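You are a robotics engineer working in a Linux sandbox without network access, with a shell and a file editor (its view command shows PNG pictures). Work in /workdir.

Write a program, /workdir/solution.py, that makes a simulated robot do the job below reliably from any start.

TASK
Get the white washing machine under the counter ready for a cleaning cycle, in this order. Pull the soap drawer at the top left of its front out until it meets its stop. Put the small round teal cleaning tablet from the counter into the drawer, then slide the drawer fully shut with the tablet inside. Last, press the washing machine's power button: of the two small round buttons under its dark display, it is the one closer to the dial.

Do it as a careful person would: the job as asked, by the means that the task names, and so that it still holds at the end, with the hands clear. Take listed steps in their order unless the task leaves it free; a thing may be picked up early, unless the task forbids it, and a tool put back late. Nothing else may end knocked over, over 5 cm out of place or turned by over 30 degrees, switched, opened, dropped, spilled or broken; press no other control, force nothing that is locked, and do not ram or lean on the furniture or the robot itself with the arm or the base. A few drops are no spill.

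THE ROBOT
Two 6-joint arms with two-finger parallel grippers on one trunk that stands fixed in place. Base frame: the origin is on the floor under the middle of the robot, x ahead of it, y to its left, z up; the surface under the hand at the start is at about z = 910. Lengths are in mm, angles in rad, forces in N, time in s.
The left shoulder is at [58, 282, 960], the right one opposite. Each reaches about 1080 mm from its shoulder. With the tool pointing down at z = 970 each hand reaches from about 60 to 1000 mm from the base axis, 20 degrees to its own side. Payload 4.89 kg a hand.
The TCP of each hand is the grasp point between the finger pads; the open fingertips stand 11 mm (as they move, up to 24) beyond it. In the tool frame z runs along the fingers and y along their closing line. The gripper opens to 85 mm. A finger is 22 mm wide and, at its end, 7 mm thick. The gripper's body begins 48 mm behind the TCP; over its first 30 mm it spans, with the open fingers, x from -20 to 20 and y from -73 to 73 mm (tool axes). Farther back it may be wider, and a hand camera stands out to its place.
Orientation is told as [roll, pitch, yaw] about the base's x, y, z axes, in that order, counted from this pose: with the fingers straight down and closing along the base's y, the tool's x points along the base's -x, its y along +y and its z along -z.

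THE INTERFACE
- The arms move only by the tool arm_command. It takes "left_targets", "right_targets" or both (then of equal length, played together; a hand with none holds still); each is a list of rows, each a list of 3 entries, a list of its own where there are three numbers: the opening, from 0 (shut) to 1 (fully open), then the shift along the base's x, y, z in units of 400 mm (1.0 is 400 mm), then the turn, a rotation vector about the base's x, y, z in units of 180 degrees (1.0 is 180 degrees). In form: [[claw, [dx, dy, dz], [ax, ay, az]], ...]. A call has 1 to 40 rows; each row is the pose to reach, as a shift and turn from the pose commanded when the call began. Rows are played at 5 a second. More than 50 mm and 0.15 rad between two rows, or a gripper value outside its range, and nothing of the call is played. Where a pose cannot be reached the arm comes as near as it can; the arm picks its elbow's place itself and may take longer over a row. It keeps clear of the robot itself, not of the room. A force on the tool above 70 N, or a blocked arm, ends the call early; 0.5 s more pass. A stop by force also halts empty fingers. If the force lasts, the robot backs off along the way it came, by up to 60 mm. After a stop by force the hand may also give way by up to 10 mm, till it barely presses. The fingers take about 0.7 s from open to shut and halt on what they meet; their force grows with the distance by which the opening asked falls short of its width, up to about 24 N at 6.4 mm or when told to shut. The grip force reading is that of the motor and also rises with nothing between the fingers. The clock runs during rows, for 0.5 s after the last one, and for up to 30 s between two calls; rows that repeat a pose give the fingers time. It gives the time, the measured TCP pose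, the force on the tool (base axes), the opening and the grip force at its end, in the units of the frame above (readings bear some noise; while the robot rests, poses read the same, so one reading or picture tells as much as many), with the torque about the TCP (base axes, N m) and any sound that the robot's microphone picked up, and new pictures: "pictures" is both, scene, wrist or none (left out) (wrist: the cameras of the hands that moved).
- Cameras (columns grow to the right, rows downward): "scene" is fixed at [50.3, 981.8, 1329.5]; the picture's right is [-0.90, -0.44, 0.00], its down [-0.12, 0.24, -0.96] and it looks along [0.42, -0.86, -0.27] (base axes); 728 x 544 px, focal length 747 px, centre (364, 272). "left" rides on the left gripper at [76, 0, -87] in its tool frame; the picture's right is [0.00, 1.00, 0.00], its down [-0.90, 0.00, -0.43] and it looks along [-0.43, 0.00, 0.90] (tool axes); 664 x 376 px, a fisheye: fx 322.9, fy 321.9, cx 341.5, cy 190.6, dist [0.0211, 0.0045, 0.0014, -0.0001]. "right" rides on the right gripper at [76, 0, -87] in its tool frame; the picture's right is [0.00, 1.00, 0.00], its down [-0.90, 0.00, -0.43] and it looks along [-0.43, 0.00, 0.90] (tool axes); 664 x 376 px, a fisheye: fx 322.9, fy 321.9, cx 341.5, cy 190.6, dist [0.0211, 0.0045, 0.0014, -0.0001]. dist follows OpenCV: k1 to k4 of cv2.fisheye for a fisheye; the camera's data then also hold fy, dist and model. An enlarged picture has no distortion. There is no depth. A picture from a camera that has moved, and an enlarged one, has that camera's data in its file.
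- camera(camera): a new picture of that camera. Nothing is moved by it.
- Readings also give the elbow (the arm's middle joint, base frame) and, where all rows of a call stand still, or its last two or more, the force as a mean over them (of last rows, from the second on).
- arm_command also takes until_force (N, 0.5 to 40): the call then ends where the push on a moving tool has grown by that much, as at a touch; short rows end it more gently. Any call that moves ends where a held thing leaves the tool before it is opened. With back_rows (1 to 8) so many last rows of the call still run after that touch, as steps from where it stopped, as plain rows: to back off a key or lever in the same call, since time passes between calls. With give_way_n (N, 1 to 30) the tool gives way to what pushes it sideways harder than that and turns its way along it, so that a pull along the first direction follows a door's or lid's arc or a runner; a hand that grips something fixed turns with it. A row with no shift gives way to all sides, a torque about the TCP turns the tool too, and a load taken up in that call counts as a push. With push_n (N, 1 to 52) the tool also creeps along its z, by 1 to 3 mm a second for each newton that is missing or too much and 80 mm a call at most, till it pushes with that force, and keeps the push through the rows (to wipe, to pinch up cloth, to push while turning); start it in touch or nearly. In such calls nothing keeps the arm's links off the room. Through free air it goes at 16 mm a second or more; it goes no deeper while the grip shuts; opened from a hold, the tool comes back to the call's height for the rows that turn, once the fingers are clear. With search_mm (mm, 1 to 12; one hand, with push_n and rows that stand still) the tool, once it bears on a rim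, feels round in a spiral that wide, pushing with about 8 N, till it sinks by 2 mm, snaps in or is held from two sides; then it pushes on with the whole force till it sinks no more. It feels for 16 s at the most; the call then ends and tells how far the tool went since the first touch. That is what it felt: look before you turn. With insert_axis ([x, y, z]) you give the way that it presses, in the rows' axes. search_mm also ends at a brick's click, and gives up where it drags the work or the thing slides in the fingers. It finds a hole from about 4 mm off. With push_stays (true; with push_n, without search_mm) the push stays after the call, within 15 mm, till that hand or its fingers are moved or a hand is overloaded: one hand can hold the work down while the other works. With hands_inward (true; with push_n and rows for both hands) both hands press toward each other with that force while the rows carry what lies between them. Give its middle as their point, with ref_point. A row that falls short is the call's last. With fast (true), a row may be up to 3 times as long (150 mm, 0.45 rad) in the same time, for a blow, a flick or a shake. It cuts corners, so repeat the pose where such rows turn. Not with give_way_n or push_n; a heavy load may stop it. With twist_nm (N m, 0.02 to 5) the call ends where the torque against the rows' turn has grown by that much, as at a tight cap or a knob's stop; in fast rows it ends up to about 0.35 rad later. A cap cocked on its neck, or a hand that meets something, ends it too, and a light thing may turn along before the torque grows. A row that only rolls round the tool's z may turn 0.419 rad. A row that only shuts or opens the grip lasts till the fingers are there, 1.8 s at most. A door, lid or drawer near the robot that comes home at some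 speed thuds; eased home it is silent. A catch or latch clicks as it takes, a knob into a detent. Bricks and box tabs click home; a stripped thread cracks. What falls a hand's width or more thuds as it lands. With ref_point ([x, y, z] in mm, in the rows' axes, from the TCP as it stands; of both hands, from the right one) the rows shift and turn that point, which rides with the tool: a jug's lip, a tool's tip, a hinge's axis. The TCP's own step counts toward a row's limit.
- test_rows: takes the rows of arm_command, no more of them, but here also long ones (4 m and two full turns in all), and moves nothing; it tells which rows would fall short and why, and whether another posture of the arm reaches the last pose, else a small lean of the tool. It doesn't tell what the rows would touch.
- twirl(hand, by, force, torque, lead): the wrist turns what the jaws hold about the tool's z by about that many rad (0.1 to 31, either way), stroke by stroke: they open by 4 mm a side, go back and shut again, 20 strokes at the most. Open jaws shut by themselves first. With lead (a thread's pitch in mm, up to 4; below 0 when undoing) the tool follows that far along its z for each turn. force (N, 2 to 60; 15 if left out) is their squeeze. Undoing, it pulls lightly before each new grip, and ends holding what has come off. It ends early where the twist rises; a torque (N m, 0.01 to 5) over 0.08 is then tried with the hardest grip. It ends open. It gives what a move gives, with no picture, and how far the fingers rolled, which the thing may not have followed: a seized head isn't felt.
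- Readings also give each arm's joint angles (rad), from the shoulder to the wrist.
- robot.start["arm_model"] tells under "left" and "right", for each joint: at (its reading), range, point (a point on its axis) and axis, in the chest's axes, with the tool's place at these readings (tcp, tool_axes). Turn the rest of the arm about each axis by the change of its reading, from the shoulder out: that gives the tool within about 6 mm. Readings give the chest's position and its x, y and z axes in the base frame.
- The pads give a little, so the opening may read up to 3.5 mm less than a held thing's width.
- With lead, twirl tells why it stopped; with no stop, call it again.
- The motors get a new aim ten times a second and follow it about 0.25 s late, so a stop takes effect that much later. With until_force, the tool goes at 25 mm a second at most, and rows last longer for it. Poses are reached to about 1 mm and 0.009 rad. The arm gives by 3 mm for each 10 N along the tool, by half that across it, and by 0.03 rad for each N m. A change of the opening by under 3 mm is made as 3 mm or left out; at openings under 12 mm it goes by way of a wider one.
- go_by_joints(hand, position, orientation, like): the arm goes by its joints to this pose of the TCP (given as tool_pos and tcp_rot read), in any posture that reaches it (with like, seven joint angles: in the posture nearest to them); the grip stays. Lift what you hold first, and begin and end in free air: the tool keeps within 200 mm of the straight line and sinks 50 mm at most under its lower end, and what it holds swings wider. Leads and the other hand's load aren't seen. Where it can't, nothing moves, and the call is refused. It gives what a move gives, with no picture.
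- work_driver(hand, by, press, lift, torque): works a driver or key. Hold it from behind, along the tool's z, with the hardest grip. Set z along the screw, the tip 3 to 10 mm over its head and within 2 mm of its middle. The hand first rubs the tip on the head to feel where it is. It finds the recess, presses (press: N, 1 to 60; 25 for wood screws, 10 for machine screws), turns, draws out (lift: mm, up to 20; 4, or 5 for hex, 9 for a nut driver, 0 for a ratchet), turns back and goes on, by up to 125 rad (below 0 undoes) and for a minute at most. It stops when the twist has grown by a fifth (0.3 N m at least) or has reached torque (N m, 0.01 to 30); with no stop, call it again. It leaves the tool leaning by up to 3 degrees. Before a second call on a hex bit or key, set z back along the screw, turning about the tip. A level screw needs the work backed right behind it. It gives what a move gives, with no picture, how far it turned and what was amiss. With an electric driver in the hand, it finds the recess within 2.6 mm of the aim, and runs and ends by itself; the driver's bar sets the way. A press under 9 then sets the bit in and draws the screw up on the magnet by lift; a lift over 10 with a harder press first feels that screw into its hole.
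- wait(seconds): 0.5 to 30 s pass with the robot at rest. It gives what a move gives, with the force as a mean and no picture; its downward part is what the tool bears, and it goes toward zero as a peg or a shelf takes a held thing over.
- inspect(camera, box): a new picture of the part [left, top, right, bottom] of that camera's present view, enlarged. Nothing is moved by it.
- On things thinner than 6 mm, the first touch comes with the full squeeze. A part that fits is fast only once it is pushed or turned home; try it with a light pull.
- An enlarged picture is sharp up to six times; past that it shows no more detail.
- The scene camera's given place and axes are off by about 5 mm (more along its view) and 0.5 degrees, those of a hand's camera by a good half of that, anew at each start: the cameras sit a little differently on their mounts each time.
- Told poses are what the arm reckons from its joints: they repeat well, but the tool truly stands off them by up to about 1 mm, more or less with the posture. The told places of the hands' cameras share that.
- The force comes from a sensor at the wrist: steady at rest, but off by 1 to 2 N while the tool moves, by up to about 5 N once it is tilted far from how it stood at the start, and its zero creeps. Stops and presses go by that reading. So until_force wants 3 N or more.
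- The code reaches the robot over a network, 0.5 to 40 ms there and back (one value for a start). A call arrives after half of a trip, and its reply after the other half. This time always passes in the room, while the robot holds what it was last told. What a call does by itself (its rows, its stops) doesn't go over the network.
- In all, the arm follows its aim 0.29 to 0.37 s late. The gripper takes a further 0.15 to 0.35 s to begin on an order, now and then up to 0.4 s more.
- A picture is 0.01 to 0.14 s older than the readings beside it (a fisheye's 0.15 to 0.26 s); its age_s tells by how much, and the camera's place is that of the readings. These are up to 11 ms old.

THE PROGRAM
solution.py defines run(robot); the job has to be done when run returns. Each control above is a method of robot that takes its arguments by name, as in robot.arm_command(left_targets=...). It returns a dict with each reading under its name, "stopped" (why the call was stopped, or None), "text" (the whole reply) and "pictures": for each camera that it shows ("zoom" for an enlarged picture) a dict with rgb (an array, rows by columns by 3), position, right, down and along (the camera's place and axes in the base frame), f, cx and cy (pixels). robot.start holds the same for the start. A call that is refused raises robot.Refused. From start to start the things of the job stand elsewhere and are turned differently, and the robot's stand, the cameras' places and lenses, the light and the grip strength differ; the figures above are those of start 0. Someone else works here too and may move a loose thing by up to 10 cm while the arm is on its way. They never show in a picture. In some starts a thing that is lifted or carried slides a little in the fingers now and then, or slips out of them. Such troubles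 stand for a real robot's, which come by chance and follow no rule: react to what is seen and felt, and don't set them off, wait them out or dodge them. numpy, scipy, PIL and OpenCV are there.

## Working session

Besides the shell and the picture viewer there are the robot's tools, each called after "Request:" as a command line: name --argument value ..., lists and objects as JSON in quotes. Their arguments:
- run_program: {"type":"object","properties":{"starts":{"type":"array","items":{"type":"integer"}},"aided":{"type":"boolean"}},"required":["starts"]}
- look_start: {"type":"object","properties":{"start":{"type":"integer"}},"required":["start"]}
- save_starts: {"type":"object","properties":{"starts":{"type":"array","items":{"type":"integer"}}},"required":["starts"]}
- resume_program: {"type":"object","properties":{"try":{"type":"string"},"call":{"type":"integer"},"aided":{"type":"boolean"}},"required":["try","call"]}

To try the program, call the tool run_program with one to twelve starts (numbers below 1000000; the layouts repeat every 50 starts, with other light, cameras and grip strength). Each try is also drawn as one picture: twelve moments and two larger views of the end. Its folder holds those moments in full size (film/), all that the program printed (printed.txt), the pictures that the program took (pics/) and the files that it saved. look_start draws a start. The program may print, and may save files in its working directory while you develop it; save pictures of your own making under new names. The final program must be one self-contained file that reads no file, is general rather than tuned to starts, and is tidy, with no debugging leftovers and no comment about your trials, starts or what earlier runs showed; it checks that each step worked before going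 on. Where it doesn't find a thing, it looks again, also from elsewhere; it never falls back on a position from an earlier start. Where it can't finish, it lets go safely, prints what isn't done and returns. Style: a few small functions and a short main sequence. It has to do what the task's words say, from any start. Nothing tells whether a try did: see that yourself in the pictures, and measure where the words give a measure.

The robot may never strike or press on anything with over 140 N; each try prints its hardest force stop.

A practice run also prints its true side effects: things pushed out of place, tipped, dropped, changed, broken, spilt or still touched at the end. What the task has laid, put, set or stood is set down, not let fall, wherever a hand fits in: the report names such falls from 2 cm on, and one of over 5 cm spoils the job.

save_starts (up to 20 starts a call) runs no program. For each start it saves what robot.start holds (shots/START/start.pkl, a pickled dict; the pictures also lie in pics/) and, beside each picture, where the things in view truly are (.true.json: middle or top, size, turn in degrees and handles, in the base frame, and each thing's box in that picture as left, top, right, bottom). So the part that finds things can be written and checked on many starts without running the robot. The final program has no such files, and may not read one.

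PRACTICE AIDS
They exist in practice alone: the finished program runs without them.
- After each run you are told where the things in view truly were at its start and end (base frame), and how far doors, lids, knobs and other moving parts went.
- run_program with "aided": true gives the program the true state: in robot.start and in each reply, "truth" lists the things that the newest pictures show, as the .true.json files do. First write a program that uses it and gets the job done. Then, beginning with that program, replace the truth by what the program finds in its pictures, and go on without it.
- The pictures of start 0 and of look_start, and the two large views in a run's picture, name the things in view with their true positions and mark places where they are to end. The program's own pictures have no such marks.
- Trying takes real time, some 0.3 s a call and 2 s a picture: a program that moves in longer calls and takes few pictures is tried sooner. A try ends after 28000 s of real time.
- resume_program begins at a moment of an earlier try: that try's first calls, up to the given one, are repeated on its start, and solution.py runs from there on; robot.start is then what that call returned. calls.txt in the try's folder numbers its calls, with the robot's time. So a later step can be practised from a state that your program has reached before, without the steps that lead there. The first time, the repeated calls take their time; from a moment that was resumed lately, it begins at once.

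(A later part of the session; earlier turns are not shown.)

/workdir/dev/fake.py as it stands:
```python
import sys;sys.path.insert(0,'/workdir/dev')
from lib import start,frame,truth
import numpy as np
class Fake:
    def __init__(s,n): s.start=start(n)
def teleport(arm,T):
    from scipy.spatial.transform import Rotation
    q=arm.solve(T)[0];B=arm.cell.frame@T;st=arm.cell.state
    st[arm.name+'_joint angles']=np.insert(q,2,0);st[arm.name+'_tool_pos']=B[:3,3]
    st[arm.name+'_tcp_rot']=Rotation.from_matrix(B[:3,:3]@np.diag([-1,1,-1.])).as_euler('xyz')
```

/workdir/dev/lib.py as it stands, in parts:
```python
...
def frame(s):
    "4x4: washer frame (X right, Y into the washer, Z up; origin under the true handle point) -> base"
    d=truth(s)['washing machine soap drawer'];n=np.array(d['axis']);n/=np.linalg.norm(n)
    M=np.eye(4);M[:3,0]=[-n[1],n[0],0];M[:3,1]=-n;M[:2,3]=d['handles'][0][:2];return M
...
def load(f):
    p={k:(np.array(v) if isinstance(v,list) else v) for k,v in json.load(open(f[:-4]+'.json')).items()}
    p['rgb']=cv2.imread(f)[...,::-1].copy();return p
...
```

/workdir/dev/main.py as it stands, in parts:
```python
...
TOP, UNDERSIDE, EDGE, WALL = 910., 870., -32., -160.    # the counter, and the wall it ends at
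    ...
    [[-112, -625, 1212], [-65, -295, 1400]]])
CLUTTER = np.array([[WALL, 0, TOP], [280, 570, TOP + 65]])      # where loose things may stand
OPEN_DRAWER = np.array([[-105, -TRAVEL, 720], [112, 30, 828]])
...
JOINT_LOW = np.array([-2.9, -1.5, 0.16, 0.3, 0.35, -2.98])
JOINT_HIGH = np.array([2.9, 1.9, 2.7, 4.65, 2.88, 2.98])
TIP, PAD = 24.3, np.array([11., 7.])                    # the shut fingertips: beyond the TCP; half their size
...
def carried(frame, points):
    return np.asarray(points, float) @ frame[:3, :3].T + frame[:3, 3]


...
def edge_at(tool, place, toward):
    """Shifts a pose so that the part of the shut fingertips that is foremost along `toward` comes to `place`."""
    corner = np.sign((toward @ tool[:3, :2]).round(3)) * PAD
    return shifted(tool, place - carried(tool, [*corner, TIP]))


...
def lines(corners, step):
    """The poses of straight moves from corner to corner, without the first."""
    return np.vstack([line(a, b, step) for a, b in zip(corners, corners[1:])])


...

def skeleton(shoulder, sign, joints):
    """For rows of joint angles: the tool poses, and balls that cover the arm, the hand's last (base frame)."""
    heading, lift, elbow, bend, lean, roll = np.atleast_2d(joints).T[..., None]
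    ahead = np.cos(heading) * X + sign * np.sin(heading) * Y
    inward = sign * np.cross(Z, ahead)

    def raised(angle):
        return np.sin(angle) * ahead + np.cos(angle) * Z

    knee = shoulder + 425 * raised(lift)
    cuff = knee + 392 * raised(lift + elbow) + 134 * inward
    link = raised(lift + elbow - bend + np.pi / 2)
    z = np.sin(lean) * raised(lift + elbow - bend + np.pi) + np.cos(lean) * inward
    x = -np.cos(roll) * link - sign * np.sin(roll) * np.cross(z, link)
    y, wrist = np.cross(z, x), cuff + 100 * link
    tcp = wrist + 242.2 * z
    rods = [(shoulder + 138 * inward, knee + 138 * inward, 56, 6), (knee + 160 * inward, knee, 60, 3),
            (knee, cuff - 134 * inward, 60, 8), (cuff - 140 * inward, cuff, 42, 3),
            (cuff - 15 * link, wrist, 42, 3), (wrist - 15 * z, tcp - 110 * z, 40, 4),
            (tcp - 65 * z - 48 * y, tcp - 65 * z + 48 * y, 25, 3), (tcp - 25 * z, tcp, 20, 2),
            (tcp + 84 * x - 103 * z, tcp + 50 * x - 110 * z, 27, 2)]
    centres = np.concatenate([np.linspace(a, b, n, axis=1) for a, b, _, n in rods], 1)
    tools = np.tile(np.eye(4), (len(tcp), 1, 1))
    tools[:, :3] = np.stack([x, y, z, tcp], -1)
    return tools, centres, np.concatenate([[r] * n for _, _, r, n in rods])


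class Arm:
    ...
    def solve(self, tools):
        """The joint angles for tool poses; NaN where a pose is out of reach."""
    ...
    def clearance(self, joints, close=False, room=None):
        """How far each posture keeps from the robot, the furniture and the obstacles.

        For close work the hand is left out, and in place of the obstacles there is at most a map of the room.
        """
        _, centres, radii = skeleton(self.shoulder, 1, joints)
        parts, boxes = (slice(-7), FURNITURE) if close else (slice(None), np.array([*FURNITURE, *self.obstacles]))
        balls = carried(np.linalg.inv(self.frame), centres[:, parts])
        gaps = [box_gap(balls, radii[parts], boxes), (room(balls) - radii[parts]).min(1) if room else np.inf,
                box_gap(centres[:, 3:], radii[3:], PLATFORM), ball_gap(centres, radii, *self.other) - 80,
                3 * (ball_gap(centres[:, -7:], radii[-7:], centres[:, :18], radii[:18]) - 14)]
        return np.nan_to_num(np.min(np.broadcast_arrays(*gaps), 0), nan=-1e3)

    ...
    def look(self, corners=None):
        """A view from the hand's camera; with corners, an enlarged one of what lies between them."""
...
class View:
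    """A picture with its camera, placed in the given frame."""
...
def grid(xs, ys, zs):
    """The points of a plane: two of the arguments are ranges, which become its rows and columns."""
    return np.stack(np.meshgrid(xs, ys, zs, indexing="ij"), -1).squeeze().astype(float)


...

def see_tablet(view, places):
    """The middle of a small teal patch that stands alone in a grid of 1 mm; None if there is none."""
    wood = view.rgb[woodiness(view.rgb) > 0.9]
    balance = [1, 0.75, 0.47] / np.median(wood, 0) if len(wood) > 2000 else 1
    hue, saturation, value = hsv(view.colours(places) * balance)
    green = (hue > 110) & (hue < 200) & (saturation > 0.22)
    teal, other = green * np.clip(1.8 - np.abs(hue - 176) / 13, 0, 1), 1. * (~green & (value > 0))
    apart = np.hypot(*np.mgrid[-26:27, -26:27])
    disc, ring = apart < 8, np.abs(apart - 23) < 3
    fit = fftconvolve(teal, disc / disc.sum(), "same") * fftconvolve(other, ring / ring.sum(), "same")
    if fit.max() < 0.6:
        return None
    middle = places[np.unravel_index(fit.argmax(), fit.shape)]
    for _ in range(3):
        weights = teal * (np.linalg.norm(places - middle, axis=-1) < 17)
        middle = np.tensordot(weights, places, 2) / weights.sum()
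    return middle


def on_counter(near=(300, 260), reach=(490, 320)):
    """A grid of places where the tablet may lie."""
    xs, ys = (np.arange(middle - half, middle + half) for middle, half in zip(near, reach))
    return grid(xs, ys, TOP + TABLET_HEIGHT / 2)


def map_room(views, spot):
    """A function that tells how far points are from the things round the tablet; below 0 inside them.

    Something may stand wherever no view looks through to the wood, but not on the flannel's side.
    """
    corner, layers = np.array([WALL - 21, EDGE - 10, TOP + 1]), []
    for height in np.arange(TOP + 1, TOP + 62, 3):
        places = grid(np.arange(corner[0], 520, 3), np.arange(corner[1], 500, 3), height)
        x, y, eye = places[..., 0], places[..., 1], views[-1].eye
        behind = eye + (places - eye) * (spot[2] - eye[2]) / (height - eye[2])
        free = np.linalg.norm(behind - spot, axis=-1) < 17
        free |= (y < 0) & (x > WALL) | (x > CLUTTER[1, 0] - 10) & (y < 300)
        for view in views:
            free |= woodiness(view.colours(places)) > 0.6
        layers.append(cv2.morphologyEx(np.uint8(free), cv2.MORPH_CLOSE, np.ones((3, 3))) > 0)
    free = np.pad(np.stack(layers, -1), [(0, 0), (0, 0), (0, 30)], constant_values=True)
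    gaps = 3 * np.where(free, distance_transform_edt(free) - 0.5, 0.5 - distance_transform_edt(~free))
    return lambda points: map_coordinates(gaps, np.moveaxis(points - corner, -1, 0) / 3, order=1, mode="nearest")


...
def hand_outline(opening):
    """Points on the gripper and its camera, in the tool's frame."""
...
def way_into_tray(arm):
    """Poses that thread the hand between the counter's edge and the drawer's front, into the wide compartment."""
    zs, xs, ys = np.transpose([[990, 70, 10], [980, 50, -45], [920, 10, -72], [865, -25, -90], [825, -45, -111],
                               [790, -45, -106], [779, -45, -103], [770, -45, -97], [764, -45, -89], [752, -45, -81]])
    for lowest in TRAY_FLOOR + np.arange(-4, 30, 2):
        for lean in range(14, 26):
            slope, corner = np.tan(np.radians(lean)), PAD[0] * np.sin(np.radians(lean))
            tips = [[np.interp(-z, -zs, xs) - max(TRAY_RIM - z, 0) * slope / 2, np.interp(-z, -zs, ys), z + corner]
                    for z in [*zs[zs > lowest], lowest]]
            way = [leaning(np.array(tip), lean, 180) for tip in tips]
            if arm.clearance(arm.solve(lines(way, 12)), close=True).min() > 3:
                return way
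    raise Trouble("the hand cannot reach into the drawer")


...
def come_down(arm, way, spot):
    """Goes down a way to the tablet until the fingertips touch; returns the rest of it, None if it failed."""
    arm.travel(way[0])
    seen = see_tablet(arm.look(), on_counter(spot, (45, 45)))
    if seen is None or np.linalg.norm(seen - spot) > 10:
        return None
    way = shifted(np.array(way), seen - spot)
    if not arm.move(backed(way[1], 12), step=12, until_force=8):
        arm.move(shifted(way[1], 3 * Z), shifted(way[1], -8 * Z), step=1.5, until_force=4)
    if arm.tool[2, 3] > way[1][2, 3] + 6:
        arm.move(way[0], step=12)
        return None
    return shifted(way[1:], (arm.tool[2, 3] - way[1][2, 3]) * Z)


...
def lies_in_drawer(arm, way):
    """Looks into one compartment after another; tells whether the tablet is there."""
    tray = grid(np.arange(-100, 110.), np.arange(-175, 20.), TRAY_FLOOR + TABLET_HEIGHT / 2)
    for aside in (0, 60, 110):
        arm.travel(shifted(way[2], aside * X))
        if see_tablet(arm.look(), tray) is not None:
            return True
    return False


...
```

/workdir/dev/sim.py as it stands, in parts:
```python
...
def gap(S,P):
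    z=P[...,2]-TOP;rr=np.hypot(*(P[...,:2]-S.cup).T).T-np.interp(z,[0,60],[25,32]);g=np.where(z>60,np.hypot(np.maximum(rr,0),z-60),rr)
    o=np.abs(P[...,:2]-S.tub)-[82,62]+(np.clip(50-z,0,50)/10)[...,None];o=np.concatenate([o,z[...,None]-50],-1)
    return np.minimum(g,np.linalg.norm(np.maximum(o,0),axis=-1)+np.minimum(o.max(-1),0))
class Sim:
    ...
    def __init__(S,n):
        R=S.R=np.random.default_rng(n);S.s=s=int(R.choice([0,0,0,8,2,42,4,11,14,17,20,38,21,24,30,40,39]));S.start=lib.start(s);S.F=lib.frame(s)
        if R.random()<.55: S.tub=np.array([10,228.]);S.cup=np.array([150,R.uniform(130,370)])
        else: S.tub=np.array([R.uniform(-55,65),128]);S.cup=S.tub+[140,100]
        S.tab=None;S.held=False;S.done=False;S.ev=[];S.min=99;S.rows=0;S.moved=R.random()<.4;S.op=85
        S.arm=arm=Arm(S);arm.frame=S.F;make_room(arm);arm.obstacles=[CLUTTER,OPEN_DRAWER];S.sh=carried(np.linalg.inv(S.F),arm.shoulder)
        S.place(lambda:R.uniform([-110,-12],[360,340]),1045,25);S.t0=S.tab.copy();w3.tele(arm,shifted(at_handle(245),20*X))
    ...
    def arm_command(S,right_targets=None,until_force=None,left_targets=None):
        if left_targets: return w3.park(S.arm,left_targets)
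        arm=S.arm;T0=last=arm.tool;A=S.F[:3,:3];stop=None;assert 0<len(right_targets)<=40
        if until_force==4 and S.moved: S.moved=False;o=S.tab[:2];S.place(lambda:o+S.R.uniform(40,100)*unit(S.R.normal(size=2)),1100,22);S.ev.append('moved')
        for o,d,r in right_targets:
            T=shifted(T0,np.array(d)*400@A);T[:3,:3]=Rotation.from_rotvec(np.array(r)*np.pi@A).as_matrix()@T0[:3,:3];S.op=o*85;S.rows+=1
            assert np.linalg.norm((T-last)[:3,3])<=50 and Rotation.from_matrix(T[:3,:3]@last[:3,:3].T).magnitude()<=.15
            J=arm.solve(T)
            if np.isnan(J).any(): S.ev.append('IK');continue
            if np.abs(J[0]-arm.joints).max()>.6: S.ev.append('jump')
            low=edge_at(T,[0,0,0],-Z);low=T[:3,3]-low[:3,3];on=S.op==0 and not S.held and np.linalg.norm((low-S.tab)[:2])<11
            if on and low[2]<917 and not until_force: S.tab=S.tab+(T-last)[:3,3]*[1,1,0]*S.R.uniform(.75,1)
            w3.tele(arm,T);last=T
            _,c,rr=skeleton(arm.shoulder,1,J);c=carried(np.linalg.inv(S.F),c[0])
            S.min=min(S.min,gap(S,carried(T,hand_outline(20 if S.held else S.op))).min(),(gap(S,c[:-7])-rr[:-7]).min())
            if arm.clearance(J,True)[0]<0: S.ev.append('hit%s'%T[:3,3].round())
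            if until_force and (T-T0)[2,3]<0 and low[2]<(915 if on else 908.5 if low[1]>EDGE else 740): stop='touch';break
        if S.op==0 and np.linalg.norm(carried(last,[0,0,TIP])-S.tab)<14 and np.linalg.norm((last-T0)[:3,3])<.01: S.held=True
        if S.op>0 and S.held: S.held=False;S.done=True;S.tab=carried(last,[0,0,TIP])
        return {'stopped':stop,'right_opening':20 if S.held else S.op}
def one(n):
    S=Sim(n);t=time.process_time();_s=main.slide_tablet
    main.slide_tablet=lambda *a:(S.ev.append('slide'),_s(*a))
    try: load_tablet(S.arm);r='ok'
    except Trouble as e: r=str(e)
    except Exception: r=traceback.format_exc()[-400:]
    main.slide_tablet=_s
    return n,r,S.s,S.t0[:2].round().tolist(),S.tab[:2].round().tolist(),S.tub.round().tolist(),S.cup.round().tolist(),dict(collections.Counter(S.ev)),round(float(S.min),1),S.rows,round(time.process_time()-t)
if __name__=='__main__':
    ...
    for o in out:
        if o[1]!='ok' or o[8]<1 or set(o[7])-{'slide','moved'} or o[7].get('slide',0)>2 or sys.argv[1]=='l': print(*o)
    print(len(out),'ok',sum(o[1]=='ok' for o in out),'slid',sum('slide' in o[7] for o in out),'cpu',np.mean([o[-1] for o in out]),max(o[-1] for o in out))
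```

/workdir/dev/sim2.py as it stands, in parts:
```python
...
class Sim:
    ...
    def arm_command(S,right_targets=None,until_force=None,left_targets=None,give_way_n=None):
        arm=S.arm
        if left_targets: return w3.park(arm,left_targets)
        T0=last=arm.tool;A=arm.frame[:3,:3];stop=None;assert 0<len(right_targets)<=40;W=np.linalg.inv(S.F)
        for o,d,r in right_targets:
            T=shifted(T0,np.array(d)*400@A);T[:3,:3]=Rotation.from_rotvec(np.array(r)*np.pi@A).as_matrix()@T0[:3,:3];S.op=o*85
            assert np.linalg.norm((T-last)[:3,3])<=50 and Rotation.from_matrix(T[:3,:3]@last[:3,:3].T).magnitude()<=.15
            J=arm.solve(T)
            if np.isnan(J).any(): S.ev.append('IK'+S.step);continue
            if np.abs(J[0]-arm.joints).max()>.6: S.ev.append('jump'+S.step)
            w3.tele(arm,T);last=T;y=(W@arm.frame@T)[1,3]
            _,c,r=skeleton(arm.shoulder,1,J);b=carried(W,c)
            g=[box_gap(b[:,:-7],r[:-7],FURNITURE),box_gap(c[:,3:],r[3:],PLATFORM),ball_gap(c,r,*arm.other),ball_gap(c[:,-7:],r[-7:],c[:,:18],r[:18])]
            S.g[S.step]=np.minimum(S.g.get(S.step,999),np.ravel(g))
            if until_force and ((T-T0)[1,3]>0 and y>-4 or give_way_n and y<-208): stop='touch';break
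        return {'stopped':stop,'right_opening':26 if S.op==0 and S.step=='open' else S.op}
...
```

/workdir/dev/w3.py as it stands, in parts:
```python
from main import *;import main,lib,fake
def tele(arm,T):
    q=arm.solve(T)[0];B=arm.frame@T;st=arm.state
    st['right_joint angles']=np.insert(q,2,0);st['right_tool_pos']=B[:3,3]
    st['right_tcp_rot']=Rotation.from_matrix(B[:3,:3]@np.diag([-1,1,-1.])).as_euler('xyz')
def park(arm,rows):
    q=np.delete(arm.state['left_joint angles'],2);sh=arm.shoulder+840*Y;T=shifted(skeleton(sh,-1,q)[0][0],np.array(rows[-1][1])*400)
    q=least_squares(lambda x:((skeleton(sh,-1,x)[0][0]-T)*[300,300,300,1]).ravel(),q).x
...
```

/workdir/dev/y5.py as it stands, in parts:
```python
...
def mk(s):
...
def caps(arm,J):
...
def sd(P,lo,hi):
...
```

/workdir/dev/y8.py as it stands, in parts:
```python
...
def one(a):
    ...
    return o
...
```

```bash
cd /workdir/dev; export OMP_NUM_THREADS=1 OPENBLAS_NUM_THREADS=1; python3 - <<'E'
s=open('y8.py').read().split("H=np.array")[0]
s+='''
T=[o for o in out if o[1]>=.95];H=np.array([o[3] for o in T]);print(len(T),np.percentile(H,[0,1,5,50,95,100]))
for o in T:
    if o[3]<167: print(*o)
'''
open('y8.py','w').write(s)
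E
timeout 550 python3 y8.py | cut -c1-200 | head -30
```

```text
269 [162.   162.68 164.   174.   177.   178.  ]
011_start50//035 0.96 [296.0, 344.0] 166 0.6
015_start100/030 1.0 [241.0, 336.0] 166 0.54
015_start100/047 1.0 [65.0, 13.0] 166 0.52
016_start223/029 1.0 [213.0, 317.0] 165 0.56
016_start231/043 1.0 [152.0, 221.0] 164 0.56
017_start261/059 1.0 [187.0, 160.0] 164 0.54
020_start317/043 1.0 [247.0, 28.0] 162 0.54
020_start330/069 1.0 [135.0, 22.0] 165 0.53
020_start340/030 1.0 [255.0, -10.0] 165 0.53
023_start371/035 1.0 [193.0, 76.0] 164 0.56
024_start410/035 1.0 [183.0, -10.0] 162 0.5
025_start408/034 1.0 [317.0, 294.0] 165 0.56
025_start418/032 1.0 [245.0, 223.0] 164 0.53
025_start433/032 1.0 [164.0, 246.0] 164 0.53
025_start434/035 1.0 [166.0, 86.0] 165 0.52
026_start501/032 1.0 [239.0, 107.0] 162 0.53
026_start502/032 1.0 [137.0, 42.0] 166 0.56
026_start504/032 1.0 [260.0, 46.0] 164 0.55
026_start505/036 1.0 [201.0, 49.0] 164 0.53
026_start513/035 1.0 [214.0, 11.0] 163 0.53
026_start515/063 1.0 [213.0, 56.0] 164 0.55
026_start519/032 1.0 [225.0, 106.0] 164 0.57
026_start525/035 1.0 [253.0, 12.0] 164 0.52
026_start526/065 1.0 [109.0, -8.0] 163 0.54
```

```bash
cd /workdir/dev; export OMP_NUM_THREADS=1 OPENBLAS_NUM_THREADS=1; python3 - <<'E'
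s=open('main.py').read()
def rep(a,b,n=1):
    global s
    assert s.count(a)==n,(a,s.count(a));s=s.replace(a,b)
rep("CLUTTER = np.array([[WALL, 0, TOP], [280, 570, TOP + 65]])      #","CLUTTER = np.array([[WALL, EDGE, TOP], [280, 570, TOP + 65]])   #")
rep("def skeleton(shoulder, sign, joints):","def skeleton(shoulder, sign, joints, opening=85.):")
rep("""(tcp - 65 * z - 48 * y, tcp - 65 * z + 48 * y, 25, 3), (tcp - 25 * z, tcp, 20, 2),
            (tcp + 84 * x - 103 * z, tcp + 50 * x - 110 * z, 27, 2)]""","""(tcp - 65 * z - 48 * y, tcp - 65 * z + 48 * y, 25, 3),
            (tcp - opening / 2 * y, tcp + opening / 2 * y, 20, 2),
            (tcp + 84 * x - 103 * z, tcp + 50 * x - 110 * z, 27, 2)]""")
rep("_, centres, radii = skeleton(self.shoulder, 1, joints)","_, centres, radii = skeleton(self.shoulder, 1, joints, self.opening)")
rep('''def see_tablet(view, places):
    """The middle of a small teal patch that stands alone in a grid of 1 mm; None if there is none."""''','''def see_tablet(view, places, shaded=False):
    """The middle of a small teal patch that stands alone in a grid of 1 mm; None if there is none.

    In the shade of the hand or of the drawer, teal looks greener.
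    """''')
rep("""    teal, other = green * np.clip(1.8 - np.abs(hue - 176) / 13, 0, 1), 1. * (~green & (value > 0))
""","""    teal = green * np.interp(hue, [138, 151, 186, 199] if shaded else [153, 166, 186, 199], [0, 1, 1, 0])
    other = 1. * (~green & (value > 0))
""")
rep("see_tablet(arm.look(), on_counter(spot, (45, 45)))","see_tablet(arm.look(), on_counter(spot, (45, 45)), shaded=True)",2)
rep("see_tablet(arm.look(), tray)","see_tablet(arm.look(), tray, shaded=True)")
rep("""    for aside in (0, 60, 110):""","""    arm.opening = 28.
    for aside in (0, 60, 110):""")
rep("free |= (y < 0) & (x > WALL)","free |= (y < EDGE + 5) & (x > WALL)")
rep("""[[990, 70, 10], [980, 50, -45], [920, 10, -72], [865, -25, -90], [825, -45, -111],
                               [790, -45, -106], [779, -45, -103], [770, -45, -97], [764, -45, -89], [752, -45, -81]]""",
"""[[990, 70, 10], [980, 50, -55], [920, 10, -85], [870, -20, -106], [825, -39, -111],
                               [790, -39, -106], [779, -39, -103], [770, -39, -97], [764, -39, -89], [752, -39, -81]]""")
rep("for lean in range(14, 26):","for lean in range(16, 26):")
open('main.py','w').write(s)
E
cat > y9.py <<'E'
from y5 import *
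import main_v4
B={'left':([-95,-160,735],[-85,30,808]),'div':([0,-160,735],[5,30,808]),'panel':([-105,-180,720],[105,-164,823]),'counter':([-160,-32,870],[900,500,910]),'tub':([-70,-25,910],[90,95,960])}
for M in (main_v4,main):
  print(M.__name__)
  for s in (1,4,17,20,21,24,30,38,40):
    arm=mk(s);w=M.way_into_tray(arm);P=lines(w,4);J=arm.solve(P);low=w[-1][:3,3]-edge_at(w[-1],[0,0,0],-Z)[:3,3]
    O=hand_outline(28);O=np.vstack([O,[[-62,y,z] for y in(-15,15) for z in (-70,-110)]]);H=np.vstack([carried(T,O) for T in P]);c=caps(arm,J)['fore'][0]
    print(s,'lean',round(np.degrees(np.arccos(-w[0][2,2]))),'low',round(low[2]-740),{k:int(sd(H,*map(np.array,b)).min()) for k,b in B.items()},'fore-tub',int(sd(c,*map(np.array,B['tub'])).min()),'cup',int(sd(c,np.array([118,103,910]),np.array([182,167,970])).min()),c[-1,-1].round())
E
sed -i '1s/$/;import main/' y9.py; python3 y9.py
```

```text
main_v4
1 lean 14 low -4 {'left': 19, 'div': 16, 'panel': 16, 'counter': 0, 'tub': -1} fore-tub 61 cup 106 [149.  -3. 975.]
4 lean 14 low -4 {'left': 19, 'div': 16, 'panel': 16, 'counter': 0, 'tub': -1} fore-tub 63 cup 110 [152.  -7. 975.]
17 lean 14 low -4 {'left': 19, 'div': 16, 'panel': 16, 'counter': 0, 'tub': -1} fore-tub 67 cup 117 [155. -15. 976.]
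20 lean 19 low 12 {'left': 18, 'div': 15, 'panel': 16, 'counter': 0, 'tub': -1} fore-tub 81 cup 107 [170.  -4. 978.]
21 lean 16 low 0 {'left': 18, 'div': 15, 'panel': 16, 'counter': 0, 'tub': -1} fore-tub 64 cup 100 [153.   3. 973.]
24 lean 14 low -4 {'left': 19, 'div': 16, 'panel': 16, 'counter': 0, 'tub': -1} fore-tub 59 cup 102 [148.   0. 975.]
30 lean 23 low 20 {'left': 18, 'div': 15, 'panel': 15, 'counter': 1, 'tub': -2} fore-tub 99 cup 119 [189. -16. 974.]
38 lean 19 low 12 {'left': 18, 'div': 15, 'panel': 16, 'counter': 0, 'tub': -1} fore-tub 82 cup 107 [170.  -4. 978.]
40 lean 17 low 0 {'left': 18, 'div': 15, 'panel': 16, 'counter': 0, 'tub': -1} fore-tub 85 cup 137 [174. -34. 974.]
main
1 lean 16 low 0 {'left': 24, 'div': 9, 'panel': 16, 'counter': 0, 'tub': 13} fore-tub 74 cup 106 [163.  -4. 974.]
4 lean 16 low 0 {'left': 24, 'div': 9, 'panel': 16, 'counter': 0, 'tub': 13} fore-tub 77 cup 111 [166.  -8. 974.]
17 lean 16 low 0 {'left': 24, 'div': 9, 'panel': 16, 'counter': 0, 'tub': 13} fore-tub 80 cup 118 [169. -15. 975.]
20 lean 18 low 6 {'left': 24, 'div': 9, 'panel': 16, 'counter': 0, 'tub': 13} fore-tub 83 cup 107 [172.  -5. 974.]
21 lean 16 low 0 {'left': 24, 'div': 9, 'panel': 16, 'counter': 0, 'tub': 13} fore-tub 70 cup 100 [160.   2. 973.]
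24 lean 16 low 0 {'left': 24, 'div': 9, 'panel': 16, 'counter': 0, 'tub': 13} fore-tub 72 cup 103 [161.  -0. 974.]
30 lean 22 low 16 {'left': 23, 'div': 9, 'panel': 15, 'counter': 0, 'tub': 12} fore-tub 101 cup 117 [191. -14. 973.]
38 lean 18 low 6 {'left': 24, 'div': 9, 'panel': 16, 'counter': 0, 'tub': 13} fore-tub 83 cup 107 [172.  -5. 974.]
40 lean 19 low 6 {'left': 23, 'div': 9, 'panel': 16, 'counter': 0, 'tub': 13} fore-tub 100 cup 138 [189. -36. 975.]
```

```bash
cd /workdir/dev; export OMP_NUM_THREADS=1 OPENBLAS_NUM_THREADS=1; nproc; sed -i 's/if R.random()<.55: S.tub=np.array(\[10,228.\]);S.cup=np.array(\[150,R.uniform(130,370)\])/if R.random()<.7: S.cup=np.array([150,R.uniform(134,370) if R.random()<.5 else R.uniform(134,170)]);S.tub=S.cup-[140,100]/' sim.py; grep -c "R.random()<.7" sim.py; sed -i 's/JOINT_HIGH/JOINT_HIGH/; s/J=arm.solve(T)$/main.JOINT_HIGH+=.02;main.JOINT_LOW-=.02;J=arm.solve(T);main.JOINT_HIGH-=.02;main.JOINT_LOW+=.02/' sim.py; (time timeout 280 python3 sim2.py 0 50) 2>&1 | tail -12; (time timeout 290 python3 sim.py 0 16) 2>&1 | tail -12
```

```text
1
1
39 ok ['tray [ 188.  235. 1158.] 1.0s len69 c24']
48 ok ['tray [ 188.  235. 1158.] 1.2s len70 c24']
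find [ 24. 156.  84.  44.] [25, 41, 39, 46]
open [ 10.  70. 110.  18.] [34, 39, 37, 7]
tray [  3.  91. 101.  23.] [20, 39, 37, 36]
shut [ 10.  57. 100.  19.] [34, 39, 24, 7]
press [ 30.  28. 109.  22.] [16, 40, 24, 39]
looks [150. 174. 129.  44.] [11, 40, 39, 33]

real	0m41.923s
user	1m21.540s
sys	0m0.539s
0 ok 30 [319.0, 202.0] [-51.0, -84.0] [10.0, 38.0] [150.0, 138.0] {} -1.9 187 6
2 ok 30 [232.0, 54.0] [-51.0, -84.0] [10.0, 37.0] [150.0, 137.0] {} -2.4 193 6
3 ok 24 [94.0, 157.0] [-50.0, -81.0] [10.0, 55.0] [150.0, 155.0] {'slide': 1, 'moved': 1} -7.2 265 15
4 ok 21 [67.0, 270.0] [-50.0, -81.0] [10.0, 37.0] [150.0, 137.0] {} -5.6 191 4
10 ok 24 [286.0, 138.0] [-50.0, -81.0] [10.0, 39.0] [150.0, 139.0] {} -3.1 184 5
11 ok 0 [326.0, 13.0] [-50.0, -81.0] [10.0, 35.0] [150.0, 135.0] {'moved': 1} -7.5 253 9
16 ok 16 slid 2 cpu 7.375 15

real	1m4.783s
user	1m57.260s
sys	0m2.392s
```

```bash
cd /workdir/dev; export OMP_NUM_THREADS=1 OPENBLAS_NUM_THREADS=1; python3 - <<'E'
s=open('sim.py').read()
old="            S.min=min(S.min,gap(S,carried(T,hand_outline(20 if S.held else S.op))).min(),(gap(S,c[:-7])-rr[:-7]).min())\n"
new="""            H=carried(T,hand_outline(20 if S.held else S.op));g=np.concatenate([gap(S,c[:-7])-rr[:-7],gap(S,H)])
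            if g.min()<S.min: S.min=g.min();k=int(g.argmin());S.where=(k if k<len(c)-7 else 'hand',np.vstack([c[:-7],H])[k].round().tolist(),T[:3,3].round().tolist(),round(S.op))
"""
assert old in s
s=s.replace(old,new).replace("S.rows,round(time","S.where,round(time").replace("o[8]<1 or","o[8]<5 or")
open('sim.py','w').write(s)
E
timeout 290 python3 sim.py l 0 2 3 4 10 11
```

```text
0 ok 30 [319.0, 202.0] [-51.0, -84.0] [10.0, 38.0] [150.0, 138.0] {} -1.9 ('hand', [-5.0, -17.0, 846.0], [-42.0, -84.0, 784.0], 0) 6
2 ok 30 [232.0, 54.0] [-51.0, -84.0] [10.0, 37.0] [150.0, 137.0] {} -2.4 ('hand', [-5.0, -17.0, 846.0], [-42.0, -84.0, 784.0], 28) 7
3 ok 24 [94.0, 157.0] [-50.0, -81.0] [10.0, 55.0] [150.0, 155.0] {'slide': 1, 'moved': 1} -7.2 ('hand', [128.0, 145.0, 968.0], [105.0, 115.0, 932.0], 0) 16
4 ok 21 [67.0, 270.0] [-50.0, -81.0] [10.0, 37.0] [150.0, 137.0] {} -5.6 ('hand', [-12.0, -14.0, 838.0], [-42.0, -81.0, 773.0], 28) 4
10 ok 24 [286.0, 138.0] [-50.0, -81.0] [10.0, 39.0] [150.0, 139.0] {} -3.1 ('hand', [-12.0, -14.0, 838.0], [-42.0, -81.0, 773.0], 28) 5
11 ok 0 [326.0, 13.0] [-50.0, -81.0] [10.0, 35.0] [150.0, 135.0] {'moved': 1} -7.5 ('hand', [-12.0, -14.0, 838.0], [-42.0, -81.0, 773.0], 28) 9
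6 ok 6 slid 1 cpu 7.833333333333333 16
```

```bash
cd /workdir/dev; export OMP_NUM_THREADS=1 OPENBLAS_NUM_THREADS=1; sed -i 's/    return np.minimum(g,np.linalg.norm(np.maximum(o,0),axis=-1)+np.minimum(o.max(-1),0))/    return np.where(z<-5,99,np.minimum(g,np.linalg.norm(np.maximum(o,0),axis=-1)+np.minimum(o.max(-1),0)))/; s/o\[8\]<5 or/o[8]<3 or/' sim.py; python3 - <<'E'
from main import *;import lib,pickle
D,C=pickle.load(open('pics.pkl','rb'));tray = grid(np.arange(-100, 110.), np.arange(-175, 20.), 743.5)
print('unseen:',[f[8:] for f,s in D if see_tablet(View(lib.load(f),lib.frame(s)),tray,True) is None])
E
timeout 560 python3 sim.py 0 100 | cut -c1-220
```

```text
unseen: ['010_start0/pics/044_right.png', '026_start505/pics/054_right.png', '026_start505/pics/076_right.png']
3 ok 24 [94.0, 157.0] [-50.0, -81.0] [10.0, 55.0] [150.0, 155.0] {'slide': 1, 'moved': 1} -7.2 ('hand', [128.0, 145.0, 968.0], [105.0, 115.0, 932.0], 0) 16
6 ok 11 [45.0, 227.0] [-50.0, -81.0] [10.0, 122.0] [150.0, 222.0] {'slide': 1} 2.5 ('hand', [117.0, 224.0, 972.0], [53.0, 250.0, 937.0], 0) 13
17 ok 21 [71.0, 139.0] [-50.0, -81.0] [10.0, 47.0] [150.0, 147.0] {'slide': 1, 'moved': 1} -4.4 ('hand', [136.0, 124.0, 969.0], [81.0, 133.0, 931.0], 0) 11
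29 the fingers have no room at the tablet 40 [-100.0, 127.0] [-94.0, 35.0] [10.0, 44.0] [150.0, 144.0] {'moved': 1, 'slide': 1} 13.0 ('hand', [-85.0, 86.0, 963.0], [-93.0, 121.0, 949.0], 38) 14
35 the tablet could not be brought into the drawer 0 [-110.0, 148.0] [-134.0, 33.0] [10.0, 68.0] [150.0, 168.0] {'moved': 1, 'slide': 9} 1.2 ('hand', [-71.0, 55.0, 961.0], [-127.0, 67.0, 937.0], 0) 71
37 the tablet could not be brought into the drawer 0 [102.0, 333.0] [118.0, 374.0] [10.0, 200.0] [150.0, 300.0] {'slide': 1, 'moved': 1} -3.4 ('hand', [121.0, 301.0, 970.0], [105.0, 331.0, 955.0], 0) 33
62 ok 11 [216.0, 314.0] [-50.0, -81.0] [39.0, 128.0] [179.0, 228.0] {'moved': 1, 'slide': 2} -9.4 ('hand', [172.0, 249.0, 967.0], [184.0, 291.0, 938.0], 0) 23
89 ok 30 [144.0, 305.0] [-51.0, -84.0] [33.0, 128.0] [173.0, 228.0] {'slide': 2, 'moved': 1} -2.3 ('hand', [190.0, 252.0, 965.0], [195.0, 272.0, 929.0], 0) 14
93 the fingers have no room at the tablet 39 [97.0, 257.0] [97.0, 257.0] [10.0, 137.0] [150.0, 237.0] {'slide': 1} 39.0 (11, [402.0, -312.0, 889.0], [39.0, -252.0, 781.0], 85) 10
94 the tablet could not be brought into the drawer 0 [155.0, 300.0] [125.0, 250.0] [32.0, 128.0] [172.0, 228.0] {'moved': 1, 'slide': 9} 20.5 ('hand', [186.0, 279.0, 970.0], [156.0, 296.0, 952.0], 38) 87
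100 ok 95 slid 14 cpu 8.23 87
```

```bash
cd /workdir/dev; export OMP_NUM_THREADS=1 OPENBLAS_NUM_THREADS=1; mkdir -p ../old; cp sim.py lib.py fake.py w3.py ../old/; cp main_v4.py ../old/main.py; cd ../old; timeout 400 python3 sim.py l 29 35 37 93 94 | cut -c1-170; cd ..; rm -r old; cat dev/main.py dev/dbg.py > solution.py
```

```text
29 the fingers have no room at the tablet 40 [-100.0, 127.0] [-94.0, 35.0] [10.0, 44.0] [150.0, 144.0] {'moved': 1, 'slide': 1} 14.7 ('hand', [-86.0, 89.0, 963.0], [-95.0
35 the tablet could not be brought into the drawer 0 [-110.0, 148.0] [-134.0, 32.0] [10.0, 68.0] [150.0, 168.0] {'moved': 1, 'slide': 9} 5.4 ('hand', [-74.0, 62.0, 965.0]
37 the tablet could not be brought into the drawer 0 [102.0, 333.0] [118.0, 374.0] [10.0, 200.0] [150.0, 300.0] {'slide': 1, 'moved': 1} -3.3 ('hand', [121.0, 301.0, 970.
93 the fingers have no room at the tablet 39 [97.0, 257.0] [97.0, 257.0] [10.0, 137.0] [150.0, 237.0] {'slide': 1} 25.5 ('hand', [-40.0, 76.0, 985.0], [-30.0, 86.0, 1040.
94 the tablet could not be brought into the drawer 0 [155.0, 300.0] [125.0, 250.0] [32.0, 128.0] [172.0, 228.0] {'moved': 1, 'slide': 9} 20.5 ('hand', [186.0, 279.0, 970.
5 ok 0 slid 5 cpu 43.8 87
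```

Request:
run_program --starts '[505]'

```text
start 505: the program ran to its end; ended at 121 s after 53 calls; force stops 0; side effects: none; picture: runs/028_start505/film.png
truly, at the start (base frame, mm): washing machine soap drawer middle [978.0, -121.0, 770.0], slid to 0.0 (shut 0.0, open 200.0); cleaning tablet middle [797.0, -225.0, 913.0], turned 44.0 degrees; washing machine power button middle [681.0, -299.0, 760.0], slid to -0.0 (shut 0.0, open 2.0); baby bib middle [410.0, 239.0, 1356.0], its own corners [[350.0, 278.0, 1318.0], [447.0, 185.0, 1310.0], [481.0, 195.0, 1343.0], [370.0, 304.0, 1333.0]], 26% lying open; duster middle [616.0, 33.0, 1317.0], its own corners [[532.0, 93.0, 1228.0], [663.0, -39.0, 1233.0], [700.0, -15.0, 1221.0], [560.0, 103.0, 1228.0]], 18% lying open; flannel middle [693.0, -440.0, 913.0], its own corners [[669.0, -251.0, 913.0], [509.0, -457.0, 913.0], [715.0, -620.0, 913.0], [874.0, -415.0, 913.0]], 100% lying open; wool sock middle [385.0, 432.0, 1393.0], its own corners [[330.0, 470.0, 1379.0], [430.0, 381.0, 1323.0], [421.0, 421.0, 1364.0], [371.0, 472.0, 1354.0]], 24% lying open; hand towel middle [648.0, 342.0, 1368.0], its own corners [[522.0, 450.0, 1238.0], [741.0, 235.0, 1215.0], [773.0, 233.0, 1243.0], [550.0, 454.0, 1219.0]], 11% lying open; washing machine start button middle [607.0, -374.0, 760.0], slid to -0.0 (shut 0.0, open 2.0); wool sock middle [367.0, -683.0, 913.0], its own corners [[279.0, -690.0, 913.0], [352.0, -809.0, 913.0], [473.0, -603.0, 913.0], [424.0, -551.0, 913.0]], 100% lying open; tumble dryer water tank middle [500.0, -558.0, 768.0], slid to 0.0 (shut 0.0, open 200.0); towel warmer door middle [485.0, -798.0, 1109.0], turned to 0.0 degrees (shut 0.0, open 110.0)
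truly, at the end (base frame, mm): washing machine soap drawer middle [978.0, -121.0, 770.0], slid to -0.0 (shut 0.0, open 200.0); washing machine power button middle [681.0, -299.0, 760.0], slid to -0.0 (shut 0.0, open 2.0); baby bib middle [410.0, 239.0, 1356.0], its own corners [[350.0, 278.0, 1318.0], [447.0, 185.0, 1310.0], [481.0, 195.0, 1343.0], [370.0, 304.0, 1333.0]], 26% lying open; washing machine program dial middle [785.0, -184.0, 776.0], turned to 0.0 degrees (shut 0.0, open 315.0); washing machine start button middle [607.0, -374.0, 760.0], slid to -0.0 (shut 0.0, open 2.0); wool sock middle [385.0, 432.0, 1393.0], its own corners [[330.0, 470.0, 1379.0], [430.0, 381.0, 1323.0], [421.0, 421.0, 1364.0], [371.0, 472.0, 1354.0]], 24% lying open; flannel middle [693.0, -440.0, 913.0], its own corners [[669.0, -251.0, 913.0], [509.0, -457.0, 913.0], [715.0, -620.0, 913.0], [874.0, -415.0, 913.0]], 100% lying open; laundry pod middle [921.0, -122.0, 924.0], turned -135.0 degrees; dosing cup middle [898.0, -247.0, 940.0], turned -135.0 degrees; capsule tub middle [926.0, -78.0, 935.0], turned -135.0 degrees; duster middle [616.0, 33.0, 1317.0], its own corners [[532.0, 93.0, 1228.0], [663.0, -39.0, 1233.0], [700.0, -15.0, 1221.0], [560.0, 103.0, 1228.0]], 18% lying open; laundry pod middle [971.0, -73.0, 924.0], turned -135.0 degrees; hand towel middle [648.0, 342.0, 1368.0], its own corners [[522.0, 450.0, 1238.0], [741.0, 235.0, 1215.0], [773.0, 233.0, 1243.0], [550.0, 454.0, 1219.0]], 11% lying open
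truly, parts that move: washing machine soap drawer slides from 0 (shut) to 200 (open) mm: 0 at the start, 0 to 200 on the way, -0 at the end; washing machine power button slides from 0 (shut) to 2 (open) mm: -0 at the start, -0 to 1.8 on the way, -0 at the end; washing machine start button slides from 0 (shut) to 2 (open) mm: -0 at the start, -0 to -0 on the way, -0 at the end; tumble dryer water tank slides from 0 (shut) to 200 (open) mm: 0 at the start, 0 to 0 on the way, 0 at the end; towel warmer door turns from 0 (shut) to 110 (open) degrees: 0 at the start, 0 to 0 on the way, 0 at the end; washing machine program dial turns from 0 (shut) to 315 (open) degrees: 0 at the start, 0 to 0 on the way, 0 at the end; washing machine door turns from 0 (shut) to 130 (open) degrees: 0 at the start, 0 to 0 on the way, 0 at the end; radio volume knob turns from 0 (shut) to 270 (open) degrees: 0 at the start, 0 to 0 on the way, 0 at the end
The tablet is in the shut drawer and the washing machine is switched on.
```

```bash
cd /workdir/dev; python3 sm.py 028; grep -E "lay_tablet" ../runs/028*/log.txt; python3 -c "
import lib,numpy as np;from main import carried
print(carried(np.linalg.inv(lib.frame(5)),[926,-78,935]).round())"; cp main.py main_v5.py; cd ..; cp dev/main.py solution.py; awk 'length>120' solution.py | wc -l; md5sum solution.py
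```

```text
505 take@42,-6,758 open@44,-209,757 err(2.0,0.0,0.0°) t- t(201,48) t(204,48) g[lean 0 h 0 el 1.15] t(201,48) come@201,49,933 t(203,48) via0 t(-50,-82) shut@42,-3,759:click btn[341.5, 756.5] pres@340,-5,762:click | The tablet is in the shut draw
66 lay_tablet 5 [  75.6    9.6 1016.4] F [0. 1. 0.] o 20.4 
69 lay_tablet 12 [ -31.7 -111.   851.4] F [0. 1. 1.] o 20.4 
77 lay_tablet 34 [-42.8 -80.3 769. ] F [1. 0. 5.] o 20.4 
78 lay_tablet 1 [-42.9 -80.2 769. ] F [-0.  1.  3.] o 20.4 
79 lay_tablet 3 [-42.8 -80.3 767.7] F [-0.  1.  0.] o 28.5 
88 lay_tablet 37 [ 16.6 -85.9 946.7] F [-1.  1.  0.] o 28.5 
[ 11.  37. 935.]
0
5e9c6068142029ca0df2b111b0aa0a76  solution.py
```

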